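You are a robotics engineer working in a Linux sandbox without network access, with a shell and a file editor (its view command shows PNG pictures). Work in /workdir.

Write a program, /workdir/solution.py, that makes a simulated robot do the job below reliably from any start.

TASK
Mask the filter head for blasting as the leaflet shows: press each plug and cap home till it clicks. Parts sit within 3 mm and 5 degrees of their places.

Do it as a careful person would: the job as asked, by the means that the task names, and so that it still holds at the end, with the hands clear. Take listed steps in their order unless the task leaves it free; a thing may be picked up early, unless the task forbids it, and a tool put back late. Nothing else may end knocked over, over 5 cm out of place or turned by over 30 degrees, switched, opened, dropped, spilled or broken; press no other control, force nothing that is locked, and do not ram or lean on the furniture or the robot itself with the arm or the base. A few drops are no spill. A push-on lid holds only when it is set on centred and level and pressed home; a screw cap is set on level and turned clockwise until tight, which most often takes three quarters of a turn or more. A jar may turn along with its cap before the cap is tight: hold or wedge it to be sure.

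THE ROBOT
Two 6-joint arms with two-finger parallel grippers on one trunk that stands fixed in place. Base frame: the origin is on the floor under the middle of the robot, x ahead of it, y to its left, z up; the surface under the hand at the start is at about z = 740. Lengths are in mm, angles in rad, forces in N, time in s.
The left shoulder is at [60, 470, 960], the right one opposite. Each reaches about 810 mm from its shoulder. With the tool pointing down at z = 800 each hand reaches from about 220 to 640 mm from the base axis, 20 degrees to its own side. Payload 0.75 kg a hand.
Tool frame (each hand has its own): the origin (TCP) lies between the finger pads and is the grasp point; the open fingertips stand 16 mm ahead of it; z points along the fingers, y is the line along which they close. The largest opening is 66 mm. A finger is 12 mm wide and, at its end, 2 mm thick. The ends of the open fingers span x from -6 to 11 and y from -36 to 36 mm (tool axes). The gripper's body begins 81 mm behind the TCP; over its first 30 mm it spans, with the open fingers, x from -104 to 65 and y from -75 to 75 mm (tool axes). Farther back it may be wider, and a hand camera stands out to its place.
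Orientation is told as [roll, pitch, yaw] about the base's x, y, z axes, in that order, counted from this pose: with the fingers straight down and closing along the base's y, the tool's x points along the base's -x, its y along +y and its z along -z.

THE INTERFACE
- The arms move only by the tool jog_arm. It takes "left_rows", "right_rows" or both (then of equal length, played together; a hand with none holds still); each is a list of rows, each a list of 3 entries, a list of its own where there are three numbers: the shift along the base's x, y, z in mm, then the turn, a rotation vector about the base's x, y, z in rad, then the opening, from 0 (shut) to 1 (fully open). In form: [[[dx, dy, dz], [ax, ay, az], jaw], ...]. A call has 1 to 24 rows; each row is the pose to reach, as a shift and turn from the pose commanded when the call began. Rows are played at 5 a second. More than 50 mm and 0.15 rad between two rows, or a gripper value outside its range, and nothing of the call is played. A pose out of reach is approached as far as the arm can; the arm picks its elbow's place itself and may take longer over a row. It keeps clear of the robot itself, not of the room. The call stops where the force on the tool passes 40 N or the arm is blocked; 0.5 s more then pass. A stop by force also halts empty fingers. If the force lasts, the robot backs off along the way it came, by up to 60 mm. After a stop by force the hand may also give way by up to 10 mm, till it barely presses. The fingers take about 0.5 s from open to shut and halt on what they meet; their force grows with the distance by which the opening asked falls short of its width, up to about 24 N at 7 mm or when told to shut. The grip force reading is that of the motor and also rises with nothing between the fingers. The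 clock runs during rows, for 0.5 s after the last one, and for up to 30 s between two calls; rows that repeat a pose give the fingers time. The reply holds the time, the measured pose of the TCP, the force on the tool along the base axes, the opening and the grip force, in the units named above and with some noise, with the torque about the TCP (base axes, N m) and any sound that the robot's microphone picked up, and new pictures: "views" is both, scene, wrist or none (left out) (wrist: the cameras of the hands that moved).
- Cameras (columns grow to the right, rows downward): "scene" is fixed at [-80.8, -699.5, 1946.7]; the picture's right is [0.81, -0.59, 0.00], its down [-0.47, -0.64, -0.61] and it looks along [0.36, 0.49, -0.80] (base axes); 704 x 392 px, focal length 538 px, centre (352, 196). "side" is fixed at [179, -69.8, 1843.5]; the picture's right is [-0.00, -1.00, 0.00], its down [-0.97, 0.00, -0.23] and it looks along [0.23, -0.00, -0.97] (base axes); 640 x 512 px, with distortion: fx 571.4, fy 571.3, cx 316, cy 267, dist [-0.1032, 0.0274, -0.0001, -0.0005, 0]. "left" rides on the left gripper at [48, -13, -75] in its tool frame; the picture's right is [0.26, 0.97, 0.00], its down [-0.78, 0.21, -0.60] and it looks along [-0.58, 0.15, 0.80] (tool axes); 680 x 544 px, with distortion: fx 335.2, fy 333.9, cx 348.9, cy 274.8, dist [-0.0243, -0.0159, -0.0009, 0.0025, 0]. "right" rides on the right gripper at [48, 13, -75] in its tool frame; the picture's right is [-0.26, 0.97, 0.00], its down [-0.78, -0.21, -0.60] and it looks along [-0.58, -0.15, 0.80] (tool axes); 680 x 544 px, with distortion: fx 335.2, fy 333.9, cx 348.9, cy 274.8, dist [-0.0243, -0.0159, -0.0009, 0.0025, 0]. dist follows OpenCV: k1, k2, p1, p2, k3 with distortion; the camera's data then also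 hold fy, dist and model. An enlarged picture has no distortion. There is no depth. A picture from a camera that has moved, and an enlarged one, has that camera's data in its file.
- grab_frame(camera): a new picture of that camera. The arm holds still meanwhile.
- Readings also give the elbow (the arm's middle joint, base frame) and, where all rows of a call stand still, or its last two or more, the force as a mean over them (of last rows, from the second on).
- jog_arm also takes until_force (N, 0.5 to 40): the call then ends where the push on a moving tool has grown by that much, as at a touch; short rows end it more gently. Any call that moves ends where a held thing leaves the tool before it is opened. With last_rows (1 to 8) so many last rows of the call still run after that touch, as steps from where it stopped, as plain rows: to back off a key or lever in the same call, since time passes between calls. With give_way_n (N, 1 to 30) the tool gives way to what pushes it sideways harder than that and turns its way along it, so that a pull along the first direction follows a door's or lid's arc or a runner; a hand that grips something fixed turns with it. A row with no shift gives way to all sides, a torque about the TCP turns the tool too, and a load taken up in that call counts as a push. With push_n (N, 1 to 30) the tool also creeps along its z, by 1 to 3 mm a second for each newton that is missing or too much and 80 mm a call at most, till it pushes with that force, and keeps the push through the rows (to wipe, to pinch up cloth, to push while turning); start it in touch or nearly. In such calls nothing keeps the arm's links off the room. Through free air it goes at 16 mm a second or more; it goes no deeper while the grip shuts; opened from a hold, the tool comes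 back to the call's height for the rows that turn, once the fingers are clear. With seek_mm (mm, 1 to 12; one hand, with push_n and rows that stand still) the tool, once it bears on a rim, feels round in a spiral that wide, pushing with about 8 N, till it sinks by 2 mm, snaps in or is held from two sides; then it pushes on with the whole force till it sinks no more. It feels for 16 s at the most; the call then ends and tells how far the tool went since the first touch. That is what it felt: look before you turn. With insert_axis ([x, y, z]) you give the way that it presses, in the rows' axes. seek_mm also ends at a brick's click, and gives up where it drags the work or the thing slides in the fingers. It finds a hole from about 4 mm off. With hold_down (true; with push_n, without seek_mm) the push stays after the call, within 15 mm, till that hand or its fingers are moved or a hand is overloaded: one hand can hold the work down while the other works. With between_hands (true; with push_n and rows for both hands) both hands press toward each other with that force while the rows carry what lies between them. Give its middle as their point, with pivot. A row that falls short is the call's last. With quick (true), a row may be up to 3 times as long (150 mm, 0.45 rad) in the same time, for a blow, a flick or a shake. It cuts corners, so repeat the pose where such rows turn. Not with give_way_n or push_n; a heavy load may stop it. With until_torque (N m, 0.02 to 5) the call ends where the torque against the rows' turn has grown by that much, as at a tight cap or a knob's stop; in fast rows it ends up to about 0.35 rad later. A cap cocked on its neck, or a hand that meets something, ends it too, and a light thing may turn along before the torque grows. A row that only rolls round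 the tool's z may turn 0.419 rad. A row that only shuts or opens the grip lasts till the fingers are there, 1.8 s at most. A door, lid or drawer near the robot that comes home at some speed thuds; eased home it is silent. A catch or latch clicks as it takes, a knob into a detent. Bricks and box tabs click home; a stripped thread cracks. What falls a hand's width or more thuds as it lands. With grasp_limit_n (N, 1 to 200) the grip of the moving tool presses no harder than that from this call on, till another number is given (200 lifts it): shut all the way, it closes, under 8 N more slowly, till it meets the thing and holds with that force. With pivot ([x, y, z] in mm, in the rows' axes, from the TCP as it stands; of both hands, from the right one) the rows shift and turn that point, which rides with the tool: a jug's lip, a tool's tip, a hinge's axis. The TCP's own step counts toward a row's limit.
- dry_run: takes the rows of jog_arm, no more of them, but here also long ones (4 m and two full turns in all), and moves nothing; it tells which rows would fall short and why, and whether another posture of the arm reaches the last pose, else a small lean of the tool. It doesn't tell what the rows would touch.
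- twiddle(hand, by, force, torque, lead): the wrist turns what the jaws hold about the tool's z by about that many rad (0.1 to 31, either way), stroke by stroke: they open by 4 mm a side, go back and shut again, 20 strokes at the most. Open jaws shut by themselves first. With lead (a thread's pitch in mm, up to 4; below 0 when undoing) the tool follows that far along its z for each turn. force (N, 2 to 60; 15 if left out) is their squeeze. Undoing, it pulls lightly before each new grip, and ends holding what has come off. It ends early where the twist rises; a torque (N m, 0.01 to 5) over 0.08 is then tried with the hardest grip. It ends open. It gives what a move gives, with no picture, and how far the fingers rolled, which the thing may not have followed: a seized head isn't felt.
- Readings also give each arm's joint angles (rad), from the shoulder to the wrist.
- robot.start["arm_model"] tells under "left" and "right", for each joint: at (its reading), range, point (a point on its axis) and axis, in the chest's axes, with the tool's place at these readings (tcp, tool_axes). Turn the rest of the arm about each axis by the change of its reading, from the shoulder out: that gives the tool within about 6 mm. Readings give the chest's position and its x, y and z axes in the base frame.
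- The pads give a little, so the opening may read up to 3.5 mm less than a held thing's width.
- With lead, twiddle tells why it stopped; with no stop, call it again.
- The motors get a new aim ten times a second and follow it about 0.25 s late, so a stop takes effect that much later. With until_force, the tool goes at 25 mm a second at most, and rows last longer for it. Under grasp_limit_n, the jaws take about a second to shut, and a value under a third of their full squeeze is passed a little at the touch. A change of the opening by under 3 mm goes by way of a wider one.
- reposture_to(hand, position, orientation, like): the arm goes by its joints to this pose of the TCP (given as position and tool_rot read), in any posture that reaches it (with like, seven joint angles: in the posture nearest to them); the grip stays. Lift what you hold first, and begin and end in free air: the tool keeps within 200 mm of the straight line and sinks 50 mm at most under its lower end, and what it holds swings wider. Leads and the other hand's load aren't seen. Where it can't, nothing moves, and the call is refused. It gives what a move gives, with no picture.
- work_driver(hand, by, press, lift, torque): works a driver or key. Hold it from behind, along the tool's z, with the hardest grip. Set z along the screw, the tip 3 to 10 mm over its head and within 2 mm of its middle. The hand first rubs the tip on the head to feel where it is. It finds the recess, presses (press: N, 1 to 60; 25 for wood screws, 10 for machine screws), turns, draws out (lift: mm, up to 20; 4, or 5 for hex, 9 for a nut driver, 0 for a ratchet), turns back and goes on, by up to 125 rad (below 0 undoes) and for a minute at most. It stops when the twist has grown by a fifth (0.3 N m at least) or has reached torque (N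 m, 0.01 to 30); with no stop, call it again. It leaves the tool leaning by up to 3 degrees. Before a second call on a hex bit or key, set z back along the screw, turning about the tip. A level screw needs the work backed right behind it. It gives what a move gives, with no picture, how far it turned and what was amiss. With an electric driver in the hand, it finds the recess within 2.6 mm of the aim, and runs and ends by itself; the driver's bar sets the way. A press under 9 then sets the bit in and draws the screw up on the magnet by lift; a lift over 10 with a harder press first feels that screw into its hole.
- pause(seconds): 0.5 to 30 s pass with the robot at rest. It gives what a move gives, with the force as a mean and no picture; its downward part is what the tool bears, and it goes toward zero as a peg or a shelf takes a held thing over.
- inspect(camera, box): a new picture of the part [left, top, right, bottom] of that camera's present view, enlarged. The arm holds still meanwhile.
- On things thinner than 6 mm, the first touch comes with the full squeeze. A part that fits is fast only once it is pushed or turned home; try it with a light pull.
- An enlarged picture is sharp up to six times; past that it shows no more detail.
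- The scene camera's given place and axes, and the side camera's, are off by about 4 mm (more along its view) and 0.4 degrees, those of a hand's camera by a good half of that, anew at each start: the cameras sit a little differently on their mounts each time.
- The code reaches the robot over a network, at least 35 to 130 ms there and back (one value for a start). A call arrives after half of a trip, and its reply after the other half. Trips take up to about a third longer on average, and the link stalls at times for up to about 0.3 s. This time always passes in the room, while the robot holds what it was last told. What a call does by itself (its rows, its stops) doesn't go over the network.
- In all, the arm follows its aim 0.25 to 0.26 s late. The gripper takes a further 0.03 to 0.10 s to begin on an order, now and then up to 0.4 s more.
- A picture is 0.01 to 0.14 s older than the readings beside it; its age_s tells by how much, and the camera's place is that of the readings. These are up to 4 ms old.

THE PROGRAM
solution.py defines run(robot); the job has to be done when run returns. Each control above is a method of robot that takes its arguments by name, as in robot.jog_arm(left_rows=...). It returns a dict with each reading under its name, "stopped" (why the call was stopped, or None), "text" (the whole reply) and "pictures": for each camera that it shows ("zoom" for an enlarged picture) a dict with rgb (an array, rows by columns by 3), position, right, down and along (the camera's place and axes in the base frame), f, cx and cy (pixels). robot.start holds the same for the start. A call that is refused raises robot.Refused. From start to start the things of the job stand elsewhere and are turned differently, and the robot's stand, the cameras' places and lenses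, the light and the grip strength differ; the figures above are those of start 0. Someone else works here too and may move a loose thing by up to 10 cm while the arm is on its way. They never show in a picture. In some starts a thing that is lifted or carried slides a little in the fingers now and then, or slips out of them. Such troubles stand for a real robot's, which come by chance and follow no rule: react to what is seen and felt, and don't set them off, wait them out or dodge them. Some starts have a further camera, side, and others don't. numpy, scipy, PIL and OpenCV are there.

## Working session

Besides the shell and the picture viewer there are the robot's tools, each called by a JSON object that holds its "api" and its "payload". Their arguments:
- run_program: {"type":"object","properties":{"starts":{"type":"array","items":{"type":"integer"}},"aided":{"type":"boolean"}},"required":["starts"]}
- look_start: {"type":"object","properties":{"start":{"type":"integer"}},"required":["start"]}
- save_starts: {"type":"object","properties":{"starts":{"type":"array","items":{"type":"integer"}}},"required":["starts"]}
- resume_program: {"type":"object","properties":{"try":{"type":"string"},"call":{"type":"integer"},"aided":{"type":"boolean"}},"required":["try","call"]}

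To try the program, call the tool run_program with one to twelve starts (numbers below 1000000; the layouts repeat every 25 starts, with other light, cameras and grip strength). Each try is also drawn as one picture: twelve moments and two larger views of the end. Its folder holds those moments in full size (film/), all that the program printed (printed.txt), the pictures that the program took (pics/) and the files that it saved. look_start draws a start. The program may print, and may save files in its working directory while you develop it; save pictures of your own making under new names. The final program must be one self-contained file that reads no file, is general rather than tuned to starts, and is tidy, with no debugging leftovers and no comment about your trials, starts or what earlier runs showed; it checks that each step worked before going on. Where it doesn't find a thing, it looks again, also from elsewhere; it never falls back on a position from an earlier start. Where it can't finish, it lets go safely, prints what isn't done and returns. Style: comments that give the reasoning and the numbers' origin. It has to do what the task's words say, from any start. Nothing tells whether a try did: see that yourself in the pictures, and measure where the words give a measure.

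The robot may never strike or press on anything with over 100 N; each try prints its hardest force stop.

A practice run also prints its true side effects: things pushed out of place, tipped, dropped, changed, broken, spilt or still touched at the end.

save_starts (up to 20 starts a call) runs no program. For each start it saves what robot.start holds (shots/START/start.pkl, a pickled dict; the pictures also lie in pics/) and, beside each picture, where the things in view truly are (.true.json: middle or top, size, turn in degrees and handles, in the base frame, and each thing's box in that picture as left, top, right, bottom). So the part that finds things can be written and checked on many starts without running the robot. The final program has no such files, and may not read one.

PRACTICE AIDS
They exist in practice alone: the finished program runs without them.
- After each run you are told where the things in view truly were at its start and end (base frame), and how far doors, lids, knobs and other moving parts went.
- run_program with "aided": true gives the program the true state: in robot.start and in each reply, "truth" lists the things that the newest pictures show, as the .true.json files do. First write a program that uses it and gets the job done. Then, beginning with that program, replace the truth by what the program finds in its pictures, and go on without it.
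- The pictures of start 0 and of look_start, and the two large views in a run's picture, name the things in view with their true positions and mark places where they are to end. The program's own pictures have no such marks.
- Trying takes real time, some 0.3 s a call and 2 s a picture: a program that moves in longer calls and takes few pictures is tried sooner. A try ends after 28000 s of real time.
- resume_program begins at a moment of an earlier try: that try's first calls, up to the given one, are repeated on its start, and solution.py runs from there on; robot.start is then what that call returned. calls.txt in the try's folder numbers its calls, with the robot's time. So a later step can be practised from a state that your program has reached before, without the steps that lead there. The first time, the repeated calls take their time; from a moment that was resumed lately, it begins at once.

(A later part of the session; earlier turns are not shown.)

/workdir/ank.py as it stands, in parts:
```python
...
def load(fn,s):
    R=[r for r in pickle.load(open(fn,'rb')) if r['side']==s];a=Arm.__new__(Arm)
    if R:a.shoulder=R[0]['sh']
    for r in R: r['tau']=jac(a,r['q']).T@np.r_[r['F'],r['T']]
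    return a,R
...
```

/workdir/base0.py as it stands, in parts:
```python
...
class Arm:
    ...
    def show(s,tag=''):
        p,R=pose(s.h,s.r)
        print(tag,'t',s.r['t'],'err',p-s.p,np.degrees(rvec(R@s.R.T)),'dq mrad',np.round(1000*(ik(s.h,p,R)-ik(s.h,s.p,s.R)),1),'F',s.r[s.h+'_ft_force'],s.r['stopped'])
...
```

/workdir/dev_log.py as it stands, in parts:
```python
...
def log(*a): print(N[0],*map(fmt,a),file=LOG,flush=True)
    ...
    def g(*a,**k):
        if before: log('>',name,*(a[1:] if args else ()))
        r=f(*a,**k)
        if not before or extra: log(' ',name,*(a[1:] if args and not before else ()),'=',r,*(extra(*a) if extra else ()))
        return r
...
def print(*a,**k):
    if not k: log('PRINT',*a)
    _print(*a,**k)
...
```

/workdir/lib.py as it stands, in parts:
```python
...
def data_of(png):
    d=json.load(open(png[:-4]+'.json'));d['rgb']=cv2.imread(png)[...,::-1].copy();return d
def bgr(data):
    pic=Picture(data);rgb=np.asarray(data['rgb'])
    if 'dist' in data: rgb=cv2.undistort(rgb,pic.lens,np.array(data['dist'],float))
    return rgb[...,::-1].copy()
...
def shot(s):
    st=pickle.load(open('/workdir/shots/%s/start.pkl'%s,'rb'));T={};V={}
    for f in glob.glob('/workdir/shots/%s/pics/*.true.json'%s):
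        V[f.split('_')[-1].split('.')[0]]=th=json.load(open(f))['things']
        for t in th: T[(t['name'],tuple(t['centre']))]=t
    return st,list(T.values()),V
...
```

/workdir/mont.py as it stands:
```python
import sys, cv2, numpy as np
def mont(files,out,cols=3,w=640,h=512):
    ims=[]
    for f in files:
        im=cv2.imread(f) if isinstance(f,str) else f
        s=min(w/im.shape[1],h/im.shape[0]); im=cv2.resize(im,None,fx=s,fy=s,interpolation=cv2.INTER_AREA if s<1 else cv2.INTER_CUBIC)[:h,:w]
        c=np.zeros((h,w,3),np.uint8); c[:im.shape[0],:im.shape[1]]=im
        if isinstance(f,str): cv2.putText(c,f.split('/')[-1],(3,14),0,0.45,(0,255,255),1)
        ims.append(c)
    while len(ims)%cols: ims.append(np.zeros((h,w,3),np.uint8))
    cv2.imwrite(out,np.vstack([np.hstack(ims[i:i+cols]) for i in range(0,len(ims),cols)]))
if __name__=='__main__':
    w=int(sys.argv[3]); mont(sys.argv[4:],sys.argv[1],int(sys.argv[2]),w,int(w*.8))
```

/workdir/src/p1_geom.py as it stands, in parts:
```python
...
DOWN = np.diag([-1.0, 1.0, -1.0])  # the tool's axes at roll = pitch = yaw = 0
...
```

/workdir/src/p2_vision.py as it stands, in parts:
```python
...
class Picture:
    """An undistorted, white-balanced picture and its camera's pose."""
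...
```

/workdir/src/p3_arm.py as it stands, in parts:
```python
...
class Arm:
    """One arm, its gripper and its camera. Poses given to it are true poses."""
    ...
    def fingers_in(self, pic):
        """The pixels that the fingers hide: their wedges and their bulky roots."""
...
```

{"api": "run_program", "payload": {"starts": [3,6,14,22,13,24], "aided": true}}

```text
start 3: the program ran to its end; ended at 678 s after 421 calls; force stops 0; side effects: none; picture: runs/021_start3/film.png
truly, at the start (base frame, mm): filter head middle [495.0, -150.0, 761.0], turned -90.0 degrees; yellow spigot cap middle [442.0, -471.0, 750.0], turned 149.0 degrees; blue masking plug middle [623.0, -13.0, 756.0], turned 129.0 degrees; blue masking plug middle [502.0, 303.0, 756.0], turned 155.0 degrees; green masking plug middle [328.0, -46.0, 756.0], turned 152.0 degrees; green masking plug middle [634.0, 45.0, 756.0], turned -130.0 degrees; green masking plug middle [629.0, -121.0, 756.0], turned -167.0 degrees; orange masking plug middle [330.0, -132.0, 756.0], turned -113.0 degrees; orange masking plug middle [340.0, -183.0, 756.0], turned -18.0 degrees; red stud cap middle [483.0, -312.0, 752.0], turned 158.0 degrees; red stud cap middle [556.0, -319.0, 752.0], turned 2.0 degrees; red stud cap middle [589.0, -404.0, 752.0], turned 97.0 degrees; red stud cap middle [361.0, -281.0, 752.0], turned 28.0 degrees; plug block middle [486.0, 131.0, 749.0], turned -90.0 degrees
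truly, at the end (base frame, mm): filter head middle [495.0, -150.0, 761.0], turned -90.0 degrees; yellow spigot cap middle [495.0, -150.0, 777.0], turned -167.0 degrees; blue masking plug middle [495.0, -224.0, 781.0], turned -155.0 degrees; blue masking plug middle [495.0, -76.0, 781.0], turned 59.0 degrees; green masking plug middle [549.0, -198.0, 781.0], turned 131.0 degrees; green masking plug middle [549.0, -102.0, 781.0], turned 150.0 degrees; green masking plug middle [553.0, -150.0, 781.0], turned -179.0 degrees; orange masking plug middle [440.0, -120.0, 781.0], turned -120.0 degrees; orange masking plug middle [440.0, -180.0, 781.0], turned -18.0 degrees; red stud cap middle [437.0, -252.0, 777.0], turned 167.0 degrees; red stud cap middle [437.0, -48.0, 777.0], turned 39.0 degrees; red stud cap middle [553.0, -48.0, 777.0], turned 127.0 degrees; red stud cap middle [553.0, -252.0, 777.0], turned 17.0 degrees
After 2 parts: the blue plug isn't where it was seen
After 5 parts: as the green plug sits in the fingers, its place is out of reach
All plugs and caps are home.

start 6: the program ran to its end; ended at 955 s after 541 calls; force stops 0; side effects: none; picture: runs/021_start6/film.png
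truly, at the start (base frame, mm): filter head middle [573.0, -7.0, 761.0], turned -80.0 degrees; yellow spigot cap middle [410.0, -79.0, 750.0], turned 41.0 degrees; blue masking plug middle [363.0, 345.0, 756.0], turned 118.0 degrees; blue masking plug middle [616.0, 293.0, 756.0], turned 15.0 degrees; green masking plug middle [674.0, 206.0, 756.0], turned 11.0 degrees; green masking plug middle [398.0, 330.0, 751.0], turned 110.0 degrees; green masking plug middle [332.0, 61.0, 756.0], turned 124.0 degrees; orange masking plug middle [395.0, -11.0, 756.0], turned -71.0 degrees; orange masking plug middle [404.0, 436.0, 756.0], turned 92.0 degrees; red stud cap middle [334.0, -239.0, 752.0], turned 128.0 degrees; red stud cap middle [559.0, -179.0, 752.0], turned -156.0 degrees; red stud cap middle [499.0, -274.0, 752.0], turned -37.0 degrees; red stud cap middle [609.0, -254.0, 752.0], turned 71.0 degrees; plug block middle [515.0, 272.0, 749.0], turned -92.0 degrees
truly, at the end (base frame, mm): filter head middle [572.0, -7.0, 761.0], turned -80.0 degrees; yellow spigot cap middle [572.0, -7.0, 777.0], turned -15.0 degrees; blue masking plug middle [559.0, 66.0, 781.0], turned 153.0 degrees; blue masking plug middle [585.0, -80.0, 781.0], turned -34.0 degrees; green masking plug middle [617.0, 49.0, 781.0], turned -8.0 degrees; green masking plug middle [629.0, 3.0, 781.0], turned 166.0 degrees; green masking plug middle [634.0, -45.0, 781.0], turned 45.0 degrees; orange masking plug middle [523.0, -46.0, 781.0], turned -86.0 degrees; orange masking plug middle [513.0, 13.0, 781.0], turned 91.0 degrees; red stud cap middle [612.0, 103.0, 777.0], turned 178.0 degrees; red stud cap middle [498.0, 83.0, 777.0], turned 158.0 degrees; red stud cap middle [533.0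, -118.0, 777.0], turned -26.0 degrees; red stud cap middle [647.0, -98.0, 777.0], turned 112.0 degrees; plug block middle [515.0, 272.0, 749.0], turned -92.0 degrees
After 4 parts: the head isn't where it was seen
All plugs and caps are home.

start 14: the program ran to its end; ended at 782 s after 474 calls; force stops 0; side effects: none; picture: runs/021_start14/film.png
truly, at the start (base frame, mm): filter head middle [538.0, -30.0, 761.0], turned -70.0 degrees; yellow spigot cap middle [570.0, -253.0, 750.0], turned -27.0 degrees; blue masking plug middle [708.0, 250.0, 756.0], turned 156.0 degrees; blue masking plug middle [601.0, 201.0, 756.0], turned 116.0 degrees; green masking plug middle [350.0, 216.0, 756.0], turned -57.0 degrees; green masking plug middle [455.0, 254.0, 763.0], turned -90.0 degrees; green masking plug middle [382.0, 88.0, 756.0], turned 47.0 degrees; orange masking plug middle [349.0, -56.0, 756.0], turned 131.0 degrees; orange masking plug middle [396.0, 391.0, 756.0], turned 23.0 degrees; red stud cap middle [410.0, -209.0, 752.0], turned 85.0 degrees; red stud cap middle [630.0, -402.0, 752.0], turned 177.0 degrees; red stud cap middle [597.0, -446.0, 752.0], turned 77.0 degrees; red stud cap middle [432.0, -335.0, 752.0], turned -62.0 degrees; plug block middle [486.0, 231.0, 749.0], turned -90.0 degrees
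truly, at the end (base frame, mm): filter head middle [538.0, -30.0, 761.0], turned -70.0 degrees; yellow spigot cap middle [538.0, -30.0, 777.0], turned -15.0 degrees; blue masking plug middle [564.0, -100.0, 781.0], turned 94.0 degrees; blue masking plug middle [512.0, 39.0, 781.0], turned 95.0 degrees; green masking plug middle [592.0, -10.0, 781.0], turned 37.0 degrees; green masking plug middle [572.0, 34.0, 781.0], turned -175.0 degrees; green masking plug middle [605.0, -57.0, 781.0], turned 27.0 degrees; orange masking plug middle [497.0, -77.0, 781.0], turned 121.0 degrees; orange masking plug middle [476.0, -21.0, 781.0], turned -64.0 degrees; red stud cap middle [519.0, -146.0, 777.0], turned 85.0 degrees; red stud cap middle [628.0, -106.0, 777.0], turned -148.0 degrees; red stud cap middle [448.0, 45.0, 777.0], turned 127.0 degrees; red stud cap middle [557.0, 86.0, 777.0], turned 9.0 degrees; plug block middle [485.0, 232.0, 749.0], turned -90.0 degrees
All plugs and caps are home.

start 22: the program ran to its end; ended at 570 s after 364 calls; force stops 0; side effects: none; picture: runs/021_start22/film.png
truly, at the start (base frame, mm): filter head middle [379.0, 17.0, 761.0], turned -125.0 degrees; yellow spigot cap middle [315.0, -215.0, 750.0], turned -119.0 degrees; blue masking plug middle [583.0, 415.0, 756.0], turned -30.0 degrees; blue masking plug middle [281.0, 222.0, 756.0], turned 50.0 degrees; green masking plug middle [636.0, 283.0, 756.0], turned -43.0 degrees; green masking plug middle [565.0, 33.0, 756.0], turned 33.0 degrees; green masking plug middle [278.0, 298.0, 756.0], turned -92.0 degrees; orange masking plug middle [514.0, 275.0, 763.0], turned -2.0 degrees; orange masking plug middle [589.0, -69.0, 756.0], turned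 162.0 degrees; red stud cap middle [617.0, -319.0, 752.0], turned -75.0 degrees; red stud cap middle [486.0, -195.0, 752.0], turned 6.0 degrees; red stud cap middle [539.0, -129.0, 752.0], turned 67.0 degrees; red stud cap middle [525.0, -359.0, 752.0], turned 50.0 degrees; plug block middle [486.0, 282.0, 749.0], turned -90.0 degrees
truly, at the end (base frame, mm): filter head middle [379.0, 17.0, 761.0], turned -125.0 degrees; yellow spigot cap middle [379.0, 17.0, 777.0], turned -103.0 degrees; blue masking plug middle [422.0, 77.0, 781.0], turned -66.0 degrees; blue masking plug middle [336.0, -43.0, 781.0], turned 19.0 degrees; green masking plug middle [395.0, -53.0, 781.0], turned -58.0 degrees; green masking plug middle [426.0, -16.0, 781.0], turned 19.0 degrees; green masking plug middle [451.0, 25.0, 781.0], turned -69.0 degrees; orange masking plug middle [317.0, 25.0, 781.0], turned -34.0 degrees; orange masking plug middle [351.0, 73.0, 781.0], turned -174.0 degrees; red stud cap middle [485.0, 67.0, 777.0], turned -19.0 degrees; red stud cap middle [367.0, -100.0, 777.0], turned 24.0 degrees; red stud cap middle [391.0, 134.0, 777.0], turned 61.0 degrees; red stud cap middle [273.0, -32.0, 777.0], turned 115.0 degrees; plug block middle [484.0, 282.0, 749.0], turned -90.0 degrees
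All plugs and caps are home.

start 13: the program ran to its end; ended at 571 s after 363 calls; force stops 0; side effects: none; picture: runs/021_start13/film.png
truly, at the start (base frame, mm): filter head middle [402.0, -2.0, 761.0], turned 150.0 degrees; yellow spigot cap middle [483.0, -234.0, 750.0], turned -5.0 degrees; blue masking plug middle [396.0, 455.0, 756.0], turned -90.0 degrees; blue masking plug middle [295.0, 226.0, 756.0], turned -9.0 degrees; green masking plug middle [342.0, 348.0, 756.0], turned -169.0 degrees; green masking plug middle [635.0, 225.0, 756.0], turned 6.0 degrees; green masking plug middle [338.0, 169.0, 756.0], turned 21.0 degrees; orange masking plug middle [621.0, 178.0, 756.0], turned -157.0 degrees; orange masking plug middle [681.0, 192.0, 756.0], turned 51.0 degrees; red stud cap middle [530.0, -402.0, 752.0], turned -75.0 degrees; red stud cap middle [322.0, -270.0, 752.0], turned 120.0 degrees; red stud cap middle [566.0, -307.0, 752.0], turned 105.0 degrees; red stud cap middle [469.0, -468.0, 752.0], turned 25.0 degrees; plug block middle [486.0, 282.0, 749.0], turned -90.0 degrees
truly, at the end (base frame, mm): filter head middle [402.0, -2.0, 761.0], turned 151.0 degrees; yellow spigot cap middle [402.0, -2.0, 777.0], turned 23.0 degrees; blue masking plug middle [338.0, 34.0, 781.0], turned -140.0 degrees; blue masking plug middle [466.0, -39.0, 781.0], turned -49.0 degrees; green masking plug middle [374.0, -53.0, 781.0], turned 118.0 degrees; green masking plug middle [417.0, -73.0, 781.0], turned -36.0 degrees; green masking plug middle [334.0, -26.0, 781.0], turned 23.0 degrees; orange masking plug middle [403.0, 60.0, 781.0], turned -159.0 degrees; orange masking plug middle [455.0, 31.0, 781.0], turned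 15.0 degrees; red stud cap middle [342.0, 98.0, 777.0], turned -17.0 degrees; red stud cap middle [462.0, -103.0, 777.0], turned 134.0 degrees; red stud cap middle [519.0, -2.0, 777.0], turned 145.0 degrees; red stud cap middle [285.0, -3.0, 777.0], turned 83.0 degrees; plug block middle [486.0, 282.0, 749.0], turned -90.0 degrees
All plugs and caps are home.

start 24: the program ran to its end; ended at 2820 s after 1234 calls; force stops 0; side effects: none; picture: runs/021_start24/film.png
truly, at the start (base frame, mm): filter head middle [543.0, 19.0, 761.0], turned -72.0 degrees; yellow spigot cap middle [439.0, -176.0, 750.0], turned -127.0 degrees; blue masking plug middle [371.0, 367.0, 756.0], turned 55.0 degrees; blue masking plug middle [563.0, 350.0, 758.0], turned 53.0 degrees; green masking plug middle [388.0, 153.0, 756.0], turned -28.0 degrees; green masking plug middle [369.0, 255.0, 751.0], turned -100.0 degrees; green masking plug middle [620.0, 206.0, 756.0], turned -158.0 degrees; orange masking plug middle [604.0, 251.0, 756.0], turned -179.0 degrees; orange masking plug middle [429.0, 495.0, 749.0], turned 140.0 degrees; red stud cap middle [687.0, -169.0, 752.0], turned 176.0 degrees; red stud cap middle [586.0, -262.0, 752.0], turned 51.0 degrees; red stud cap middle [404.0, -108.0, 752.0], turned 137.0 degrees; red stud cap middle [353.0, -229.0, 752.0], turned 134.0 degrees; plug block middle [486.0, 332.0, 749.0], turned -90.0 degrees
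truly, at the end (base frame, mm): filter head middle [542.0, 19.0, 761.0], turned -72.0 degrees; yellow spigot cap middle [542.0, 19.0, 777.0], turned -60.0 degrees; blue masking plug middle [519.0, 90.0, 781.0], turned 15.0 degrees; blue masking plug middle [563.0, 350.0, 758.0], turned 53.0 degrees; green masking plug middle [608.0, -10.0, 781.0], turned -42.0 degrees; green masking plug middle [390.0, -17.0, 752.0], turned 170.0 degrees; green masking plug middle [597.0, 37.0, 781.0], turned -170.0 degrees; orange masking plug middle [480.0, 31.0, 781.0], turned 157.0 degrees; orange masking plug middle [429.0, 495.0, 749.0], turned 140.0 degrees; red stud cap middle [628.0, -60.0, 777.0], turned 161.0 degrees; red stud cap middle [455.0, 98.0, 777.0], turned 120.0 degrees; red stud cap middle [566.0, 134.0, 777.0], turned 117.0 degrees; red stud cap middle [518.0, -96.0, 777.0], turned 132.0 degrees; plug block middle [486.0, 332.0, 749.0], turned -90.0 degrees
After 2 parts: the blue plug isn't where it was seen
After 2 parts: no blue plug is found
After 2 parts: no blue plug is found
After 2 parts: no blue plug is found
After 2 parts: no blue plug is found
After 2 parts: no blue plug is found
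After 2 parts: no blue plug is found
After 2 parts: no blue plug is found
After 2 parts: no blue plug is found
After 2 parts: no blue plug is found
After 2 parts: no blue plug is found
After 2 parts: no blue plug is found
After 2 parts: no blue plug is found
After 2 parts: the green plug looks different each time
After 4 parts: the green plug looks different each time
After 4 parts: the green plug looks different each time
After 4 parts: the green plug looks different each time
After 4 parts: the green plug looks different each time
After 4 parts: the green plug looks different each time
After 4 parts: the green plug looks different each time
After 4 parts: the green plug looks different each time
After 4 parts: the green plug looks different each time
After 4 parts: the green plug looks different each time
After 4 parts: the green plug looks different each time
After 4 parts: the green plug looks different each time
After 4 parts: the green plug looks different each time
After 4 parts: the green plug looks different each time
After 4 parts: there is no way to take the orange plug to its seat
After 5 parts: there is no way to take the orange plug to its seat
After 5 parts: there is no way to take the orange plug to its seat
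After 5 parts: there is no way to take the orange plug to its seat
After 5 parts: there is no way to take the orange plug to its seat
After 5 parts: there is no way to take the orange plug to its seat
After 5 parts: there is no way to take the orange plug to its seat
After 5 parts: there is no way to take the orange plug to its seat
After 5 parts: there is no way to take the orange plug to its seat
After 5 parts: there is no way to take the orange plug to its seat
After 5 parts: there is no way to take the orange plug to its seat
After 5 parts: there is no way to take the orange plug to its seat
After 5 parts: there is no way to take the orange plug to its seat
Not done: 1 x blue plug, 1 x green plug, 1 x orange plug
```

```bash
cd /workdir
cat > stat.sh <<'EOF'
for d in "$@"; do echo "== $d $(tail -1 $d/log.txt)"; grep -E "get_bearings|STOP|HEARD" $d/log.txt | cut -c1-170; echo "press: $(grep ' press ' $d/log.txt | awk '{printf "%s/%s%s ",$5,$7,($6=="True"?"":"!")}')"; done
EOF
bash stat.sh runs/021_*; grep -vE "alight|grip|survey|scan|find_head" runs/021_start24/log.txt | cut -c1-180 | awk '$1>=65' | head -30; grep -B14 "looks different" runs/021_start24/log.txt | head -50 | cut -c1-180;  grep -B6 "no way" runs/021_start24/log.txt | head -8 | cut -c1-180
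```

```text
== runs/021_start13 363 real s 631.2
13   get_bearings = None right [-0.7 -0.2 0. 2.5 0.6 -1.6] True <399.7 -1.0 740.0 t0.2>
50   get_bearings = None left [ 0.8 -0.8 0.6 -3.5 -0.1 0.5] True <400.4 -2.9 739.9 t0.1>
press: 26.1/8 24.7/4 24.4/4 24.9/4 24.4/1 25.0/4 24.5/4 27.2/4 24.9/4 28.3/4 25.3/8 24.9/6 25.0/8 24.8/8 
== runs/021_start14 474 real s 794.8
14   get_bearings = None right [ 0.6 -0. -0.3 1.9 1.2 -0.3] True <527.1 -19.5 740.3 t0.3>
54   get_bearings = None left [-1.4 0.1 0.3 5.3 -0.1 2.1] True <540.1 -22.1 740.8 t0.7>
press: 26.1/6 24.9/4 25.2/4 25.3/4 24.4/4 24.5/4 24.7/4 27.9/4 25.3/4 26.3/4 24.9/6 26.9/6 25.2/6 24.8/4 24.9/8 
== runs/021_start22 364 real s 636.5
14   get_bearings = None right [ 1.2 0.4 -0.5 -1.1 -2.5 -1.1] True <382.4 23.1 740.0 t0.1>
49   get_bearings = None left [ 0.1 -0.2 0.1 0.9 0.5 0.1] True <381.0 21.4 739.7 t0.2>
press: 26.1/8 25.1/4 24.8/4 25.0/4 24.6/4 24.9/4 27.1/1 27.9/1 24.4/6 27.2/6 25.1/6 27.2/6 25.2/8 25.3/6 25.3/6 
== runs/021_start24 1234 real s 2396.1
14   get_bearings = None right [ 0.6 -0.3 0.5 -1.1 -0.7 -1.3] True <540.5 21.1 739.9 t0.1>
50   get_bearings = None left [-1.1 0.1 0. 3.6 -1.3 -0.5] True <547.8 22.7 740.4 t0.5>
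press: 26.0/8 24.9/4 24.6/6 24.7/4 23.4/4 26.4/4 24.9/6 25.0/6 25.3/6 25.0/6 
== runs/021_start3 421 real s 702.8
13   get_bearings = None right [-0.3 0.1 -0.4 2.5 1. 0.2] True <492.7 -142.5 740.0 t0.1>
50   get_bearings = None left [-1.2 0.1 -0.3 3.4 -0.9 -3.4] True <498.1 -147.9 740.2 t0.3>
press: 26.1/8 24.6/6 25.2/1 25.1/1 24.7/4 24.9/4 24.7/4 27.7/4 24.7/4 28.5/4 25.3/8 25.2/8 25.6/6 24.6/8 
== runs/021_start6 541 real s 976.2
14   get_bearings = None right [-1.9 -0.5 0.3 6.1 1.3 -1. ] True <569.5 -3.3 740.5 t0.2>
54   get_bearings = None left [ 0.6 -0.3 0.3 -2.4 -0.5 1.3] True <572.7 -9.7 740.2 t0.2>
press: 26.1/10 24.5/4 25.0/4 24.8/4 25.1/4 24.4/4 24.1/4 27.9/4 24.1/1 26.7/1 24.8/6 25.7/6 25.1/8 25.1/8 24.9/4 
66   see_head = True Fit<548.1 22.4 740.3 t0.2> 189 0.87
66   follow_part = Fit<525.3 91.6 778.9 t2.6> 74 0.79
71   press = None 24.9 True 4
74   see_head = True Fit<548.4 22.7 740.0 t0.0> 286 0.92
74   follow_part = Fit<527.1 93.3 763.1 t0.7> 93 0.73
74   follow_part = Fit<527.2 93.3 763.3 t0.6> 98 0.77
74 > advance blue plug
74   route = Move 2.3 left <551.1 345.9 777.0 t135.0> q[-0.5 0.7 1.8 1.4 0.7 -2.1] -> (74, 0) <570.9 -47.8 765.0 t0.0>
76   follow_part = Fit<587.0 372.7 756.9 t103.9> 45 0.36
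76   follow_part = Fit<587.0 372.7 756.9 t103.9> 45 0.36
76 PRINT After 2 parts: the blue plug isn't where it was seen
76 > recover
85 > advance blue plug
116 PRINT After 2 parts: no blue plug is found
116 > recover
125 > advance blue plug
156 PRINT After 2 parts: no blue plug is found
156 > recover
165 > advance blue plug
196 PRINT After 2 parts: no blue plug is found
196 > recover
205 > advance blue plug
236 PRINT After 2 parts: no blue plug is found
236 > recover
245 > advance blue plug
276 PRINT After 2 parts: no blue plug is found
276 > recover
285 > advance blue plug
316 PRINT After 2 parts: no blue plug is found
316 > recover
556 PRINT After 2 parts: no blue plug is found
556 > recover
558   grip 66.0 65.8 [ 0. -0. 0.1]
565   find_head = True Fit<536.8 17.8 738.4 t0.4> 795 0.91
565   survey = (. .) head <536.7 17.8 740.0 t0.0> block <476.0 336.0 740.0 t0.0> leaf <688.0 72.0 740.0 t0.0> (g<363.7 253.3 740.0 t0.0> g<381.7 152.1 740.0 t0.0> g<614.2 204.4 740
565 > advance green plug
565   route = Move 0.8 left <362.9 253.2 778.5 t160.0> q[-0.8 0.4 2.2 0.7 0.5 -1.5] -> (-48, 54) <573.1 80.2 765.0 t0.0>
567   follow_part = Fit<390.9 257.1 754.6 t104.3> 87 0.68
567   route = Move 3.6 left <354.9 257.6 754.3 t135.7> q[-0.9 0.5 2.4 2. 0.7 0.3] -> (-48, 54) <573.1 80.2 765.0 t0.0>
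570   follow_part = Fit<394.5 254.9 751.4 t104.0> 103 0.77
570   route = Move 13.8 left <399.0 254.4 759.6 t153.8> q[-0.5 0.8 1.5 -0.2 1.3 -0.4] -> None <287.3 61.6 755.8 t105.5>
573   follow_part = Fit<389.7 258.7 753.2 t103.0> 83 0.71
573   route = Move 4.4 left <354.2 258.8 754.6 t141.9> q[-0.9 0.5 2.4 1.8 0.5 0.6] -> (-48, 54) <573.1 80.2 765.0 t0.0>
576   follow_part = Fit<393.9 255.6 749.9 t101.1> 102 0.75
576 PRINT After 2 parts: the green plug looks different each time
--
647   press = None 24.7 True 4
648   grip 38.0 37.8 [ 0.1 -0.6 -0.4]
650   see_head = True Fit<541.7 21.6 740.4 t0.3> 279 0.90
650   follow_part = Fit<608.5 -7.4 764.9 t1.0> 92 0.77
650   follow_part = Fit<608.4 -7.5 764.9 t1.0> 72 0.56
650 > advance green plug
650   route = Move 15.2 left <398.9 255.4 758.0 t151.1> q[-0.5 0.8 1.5 -0.2 1.3 -0.3] -> None <287.3 61.6 755.8 t105.5>
654   follow_part = Fit<391.1 257.6 752.6 t103.6> 81 0.70
654   route = Move 7.4 left <355.0 258.1 752.7 t136.3> q[-0.9 0.5 2.4 2. 0.7 0.3] -> (-48, 54) <578.5 84.2 765.0 t0.2>
657   follow_part = Fit<395.3 253.4 750.9 t103.8> 102 0.75
657   route = Move 14.9 left <393.6 251.7 762.1 t152.8> q[-0.5 0.8 1.5 -0.1 1.3 2.6] -> None <281.6 67.3 755.8 t105.5>
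659   follow_part = Fit<392.5 257.1 756.7 t109.2> 62 0.68
659   route = Move 5.5 left <357.1 258.3 754.3 t135.8> q[-0.9 0.5 2.4 2.1 0.7 0.2] -> (-48, 54) <578.5 84.2 765.0 t0.2>
661   follow_part = Fit<395.3 252.9 751.2 t103.7> 100 0.74
661 PRINT After 4 parts: the green plug looks different each time
661 > recover
663   grip 66.0 65.6 [-0.2 -0.1 -0.1]
671   find_head = True Fit<535.9 17.7 737.9 t0.4> 675 0.94
671   survey = (. .) head <535.7 17.7 740.0 t0.0> block <476.0 336.0 740.0 t0.0> leaf <688.0 72.0 740.0 t0.0> (g<395.3 252.9 751.2 t103.7> o<423.8 492.9 740.0 t0.0> o<598.0 250.4 7
671 > advance green plug
671   route = Move 13.6 left <399.8 252.0 759.5 t153.1> q[-0.5 0.8 1.5 -0.1 1.3 -0.5] -> None <287.3 61.6 755.8 t105.5>
673   follow_part = Fit<391.5 257.6 752.6 t103.5> 75 0.64
673   route = Move 6.6 left <357.4 257.6 755.4 t151.3> q[-0.8 0.4 2.3 1.4 0.4 1. ] -> (-48, 54) <572.2 80.0 765.0 t0.0>
676   follow_part = Fit<394.7 254.4 751.2 t104.9> 102 0.76
676   route = Move 13.4 left <399.1 254.5 759.6 t154.8> q[-0.5 0.8 1.5 -0.2 1.2 -0.3] -> None <287.3 61.6 755.8 t105.5>
679   follow_part = Fit<391.7 257.3 753.1 t103.3> 85 0.73
679   route = Move 3.9 left <355.6 258.5 753.4 t136.7> q[-0.9 0.5 2.4 2. 0.6 0.3] -> (-48, 54) <572.2 80.0 765.0 t0.0>
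682   follow_part = Fit<395.2 253.5 751.3 t103.7> 100 0.75
682 PRINT After 4 parts: the green plug looks different each time
682 > recover
684   grip 66.0 65.9 [ 0.3 -1.8 0.3]
692   find_head = True Fit<535.9 17.7 737.9 t0.4> 676 0.94
692   survey = (. .) head <535.7 17.7 740.0 t0.0> block <476.0 336.0 740.0 t0.0> leaf <688.0 72.0 740.0 t0.0> (g<395.2 253.5 751.3 t103.7> o<423.8 492.9 740.0 t0.0> o<598.0 250.4 7
692 > advance green plug
981 > advance orange plug
981   route = Move 0.6 left <424.0 493.0 778.5 t165.0> q[-0. 0.3 2.2 0.4 0.4 -1.1] -> (-30, -55) <474.1 29.2 765.0 t0.0>
985   follow_part = Fit<437.9 484.1 747.2 t99.7> 95 0.84
985   route = Move 13.1 left <437.8 479.0 755.1 t149.7> q[-0.2 0.6 1.9 0.7 0.9 0.8] -> None <287.1 91.4 751.9 t100.7>
987   follow_part = Fit<437.3 484.1 744.2 t97.1> 102 0.86
987   route = Move inf left <437.3 475.9 746.6 t87.1> q[-0.5 1.2 1.5 1.1 1.8 -2.8] -> (-30, -55) <474.1 29.2 765.0 t0.0>
987 PRINT After 4 parts: there is no way to take the orange plug to its seat
--
```

```bash
cd /workdir && cat >> lib.py <<'EOF'
class Rb: pass
def run_pics(run):
    """{call: (Picture with true-ish pose and finger mask, bgr, file, arm)} lazily"""
    d=f'/workdir/runs/{run}';P=sorted(pickle.load(open(d+'/pics.pkl','rb')),key=lambda p:p[0])
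    files=sorted((f for f in glob.glob(d+'/pics/*.png') if not os.path.basename(f).startswith('000') and 'scene' not in f and 'side' not in f),key=lambda f:int(os.path.basename(f).split('_')[0]))
    M={p[0]:(p,f) for p,f in zip(P,files)}
    def get(n):
        p,f=M[n];data=data_of(f);pic=Picture(data);pic.pose=p[2]
        r=Rb();r.start=shot(0)[0];a=Arm(r,p[1])
        a.reply={p[1]+'_position':p[3][:3,3],p[1]+'_tool_rot':Rotation.from_matrix(p[3][:3,:3]@DOWN).as_euler('xyz'),p[1]+'_gripper_width':p[4]}
        pic.hidden|=a.fingers_in(pic);return pic,bgr(data),f,a
    get.calls=sorted(M);get.file=lambda n:M[n][1]
    return get
EOF
cat > show.py <<'EOF'
from lib import *
# show.py cols width run:call,call ...
ims=[]
for a in sys.argv[3:]:
    run,calls=a.split(':');g=run_pics(run)
    for n in calls.split(','):
        im=cv2.imread(g.file(int(n)));cv2.putText(im,f'{run}:{n}',(5,22),0,.7,(0,255,255),2);ims.append(im)
w=int(sys.argv[2]);mont(ims,'v/a.png',int(sys.argv[1]),w,int(w*.8))
EOF
grep -B8 PRINT runs/021_start3/log.txt | grep -v alight | cut -c1-200 | head -20;  grep -B16 PRINT runs/021_start6/log.txt | grep -v alight | cut -c1-200 | head -17; python3 show.py 3 500 021_start24:76,567,570,573,985,987
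```

```text
74   press = None 24.6 True 6
75   grip 48.0 48.5 [-0.2 0.4 -0.3]
77   see_head = True Fit<498.7 -148.6 740.4 t0.3> 428 0.88
77   follow_part = Fit<498.3 -74.3 765.6 t1.1> 92 0.71
77   follow_part = Fit<500.9 -75.7 764.0 t0.8> 83 0.64
77 > advance blue plug
77   route = Move 2.8 right <765.4 -614.2 777.0 t135.0> q[-0.2 1.2 0.8 0.1 0.4 -0.1] -> (74, 0) <498.5 -222.9 765.1 t0.2>
82 PRINT After 2 parts: the blue plug isn't where it was seen
--
182   lower = None [-0. -0.5 1. ]
183   grip 0.0 15.0 [ 0.9 -0.7 1.5]
185   follow_part = Fit<640.7 45.1 816.9 t0.8> 83 0.87
185   see_load = None <24.7 -0.1 28.7 t130.5> 15.0
185 > fit (-48 54)
187   see_head = True Fit<499.5 -149.3 741.0 t0.2> 230 0.87
187 PRINT After 5 parts: as the green plug sits in the fingers, its place is out of reach
--
411   press = None 24.6 True 8
412   grip 29.0 29.0 [-0.9 -1.6 -2.2]
414   see_head = True Fit<494.3 -139.7 740.5 t0.3> 159 0.87
181 > pick g<417.7 326.8 754.9 t109.5> <382.3 326.9 752.3 t135.5>
184   follow_part = Fit<416.4 326.2 755.8 t104.7> 120 0.88
188   lower = None [-4.6 1.1 -0.3]
189   grip 0.0 14.3 [ 0.5 0.3 -0.5]
191   follow_part = Fit<420.2 325.5 829.4 t105.0> 96 0.88
191   see_load = None <31.9 0.1 24.9 t114.6> 14.3
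191 > fit (-48 54)
194   see_head = False Fit<580.1 -31.2 765.7 t4.9> 55 0.19
202   find_head = True Fit<572.4 -11.3 738.2 t0.9> 660 0.95
205   see_head = False Fit<571.1 -25.2 772.4 t7.0> 65 0.20
213   find_head = True Fit<572.4 -11.3 738.3 t0.9> 660 0.95
216   see_head = False Fit<577.9 -33.4 752.7 t9.2> 51 0.21
224   find_head = True Fit<572.4 -11.3 738.3 t0.9> 660 0.95
224 PRINT After 4 parts: the head isn't where it was seen
--
517   see_head = True Fit<575.1 -12.3 741.4 t0.3> 197 0.91
520   see_head = True Fit<574.2 -11.3 740.3 t0.2> 135 0.90
```

View /workdir/v/a.png

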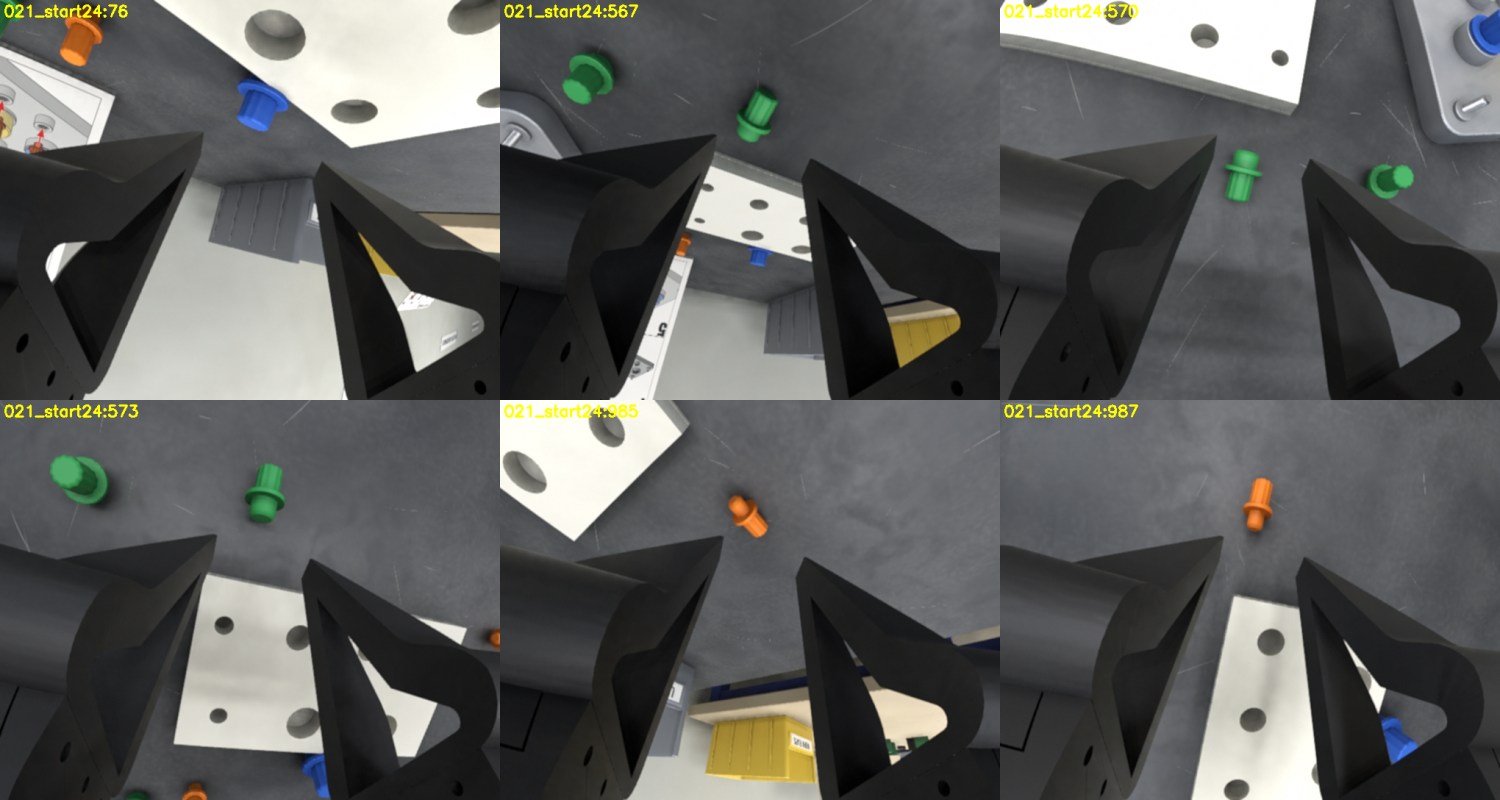

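```bash
cd /workdir && python3 show.py 3 440 021_start6:184,194 021_start3:187; grep -h -A3 "> pick" runs/021_*/log.txt | grep follow_part | awk '{printf "%s ",$6}'; echo; python3 -c "
from lib import *
print(shot(0)[0]['arm_model']['right']['range'])
for s in range(25):
  for t in shot(s)[1]:
    if t.get('tilt') and 'leaflet' not in t['name']: print(s,t['name'],t['centre'],t['tilt'],t['foot_top_z'])
"; timeout 550 python3 t4.py | tail -n +6 | cut -c1-200
```

```text
740.7 740.7 739.7 742.2 739.8 739.7 741.0 741.0 741.6 741.4 742.3 741.5 740.5 739.8 739.5 740.0 740.9 746.9 739.0 738.7 739.7 741.3 741.4 742.4 741.3 743.8 739.6 740.9 739.7 741.4 742.2 739.3 747.4 740.8 741.4 740.8 742.2 741.7 740.6 738.7 741.1 741.5 753.0 754.7 739.2 740.9 741.2 743.9 741.4 739.8 740.9 740.8 739.1 741.0 740.2 739.6 739.5 739.9 741.7 741.6 742.2 741.8 740.2 740.1 740.6 739.6 741.2 755.8 741.5 740.0 740.1 739.9 742.6 741.9 742.8 740.8 742.3 
[[-3.05433, 3.05433], [-1.81514, 1.22173], [0.0, 0.0], [0.03491, 3.10669], [-3.05433, 3.05433], [-1.8326, 2.19911], [-3.05433, 3.05433]]
6 green masking plug [398.0, 330.0, 751.0] 104 [731.0, 772.0]
16 green masking plug [544.0, 579.0, 751.0] 104 [733.0, 769.0]
19 blue masking plug [424.0, 177.0, 755.0] 110 [730.0, 780.0]
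22 orange masking plug [514.0, 275.0, 763.0] 7 [745.0, 780.0]
23 orange masking plug [535.0, 124.0, 749.0] 100 [735.0, 762.0]
24 blue masking plug [563.0, 350.0, 758.0] 17 [736.0, 781.0]
24 green masking plug [369.0, 255.0, 751.0] 104 [731.0, 772.0]
24 orange masking plug [429.0, 495.0, 749.0] 100 [735.0, 762.0]
3 extra b [ 771. -615.]
4 extra b [ 785. -520.]
5 extra o [ 485. -151.]
7 block [24. 43.]
12 extra b [ 759. -521.]
13 extra b [ 764. -482.]
14 block [-22.  21.]
22 extra b [ 756. -476.]
26 extra b [ 764. -388.]
35 extra b [ 763. -441.]
36 extra b [ 775. -667.]
38 block [ 194. -257.]
39 miss g [455. 254.]
40 miss g [325. 346.]
2504 extra b [ 784. -524.]
25007 extra b [ 805. -479.]
999912 block [ 2. 32.]
('side', 'scene') [ 4.8  9.4 18.7] noblock 0 11 [ 3.4  1.1 -0.4] [6.  4.6 1.1]
8 miss g [396. 294.] miss g [274. 116.]
10 miss o [354. 206.]
12 miss g [342. -24.] miss o [352.  99.]
14 block [-22.  21.]
22 extra b [ 756. -476.]
24 miss o [429. 495.]
26 miss o [551. -51.]
28 miss b [502. 303.]
34 miss g [479. 428.]
36 extra b [ 781. -658.]
38 miss o [681. 191.]
40 miss g [325. 346.] miss o [381. 454.]
5005 miss g [266. 278.]
25007 extra b [ 805. -479.]
100009 miss g [697. 163.]
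777713 miss b [396. 455.] miss o [681. 192.]
('scene',) [ 6.8 15.2 23.3] noblock 8 5 [ 9.5 18.1 -0.4] [ 8.9 39.9  1. ]
```

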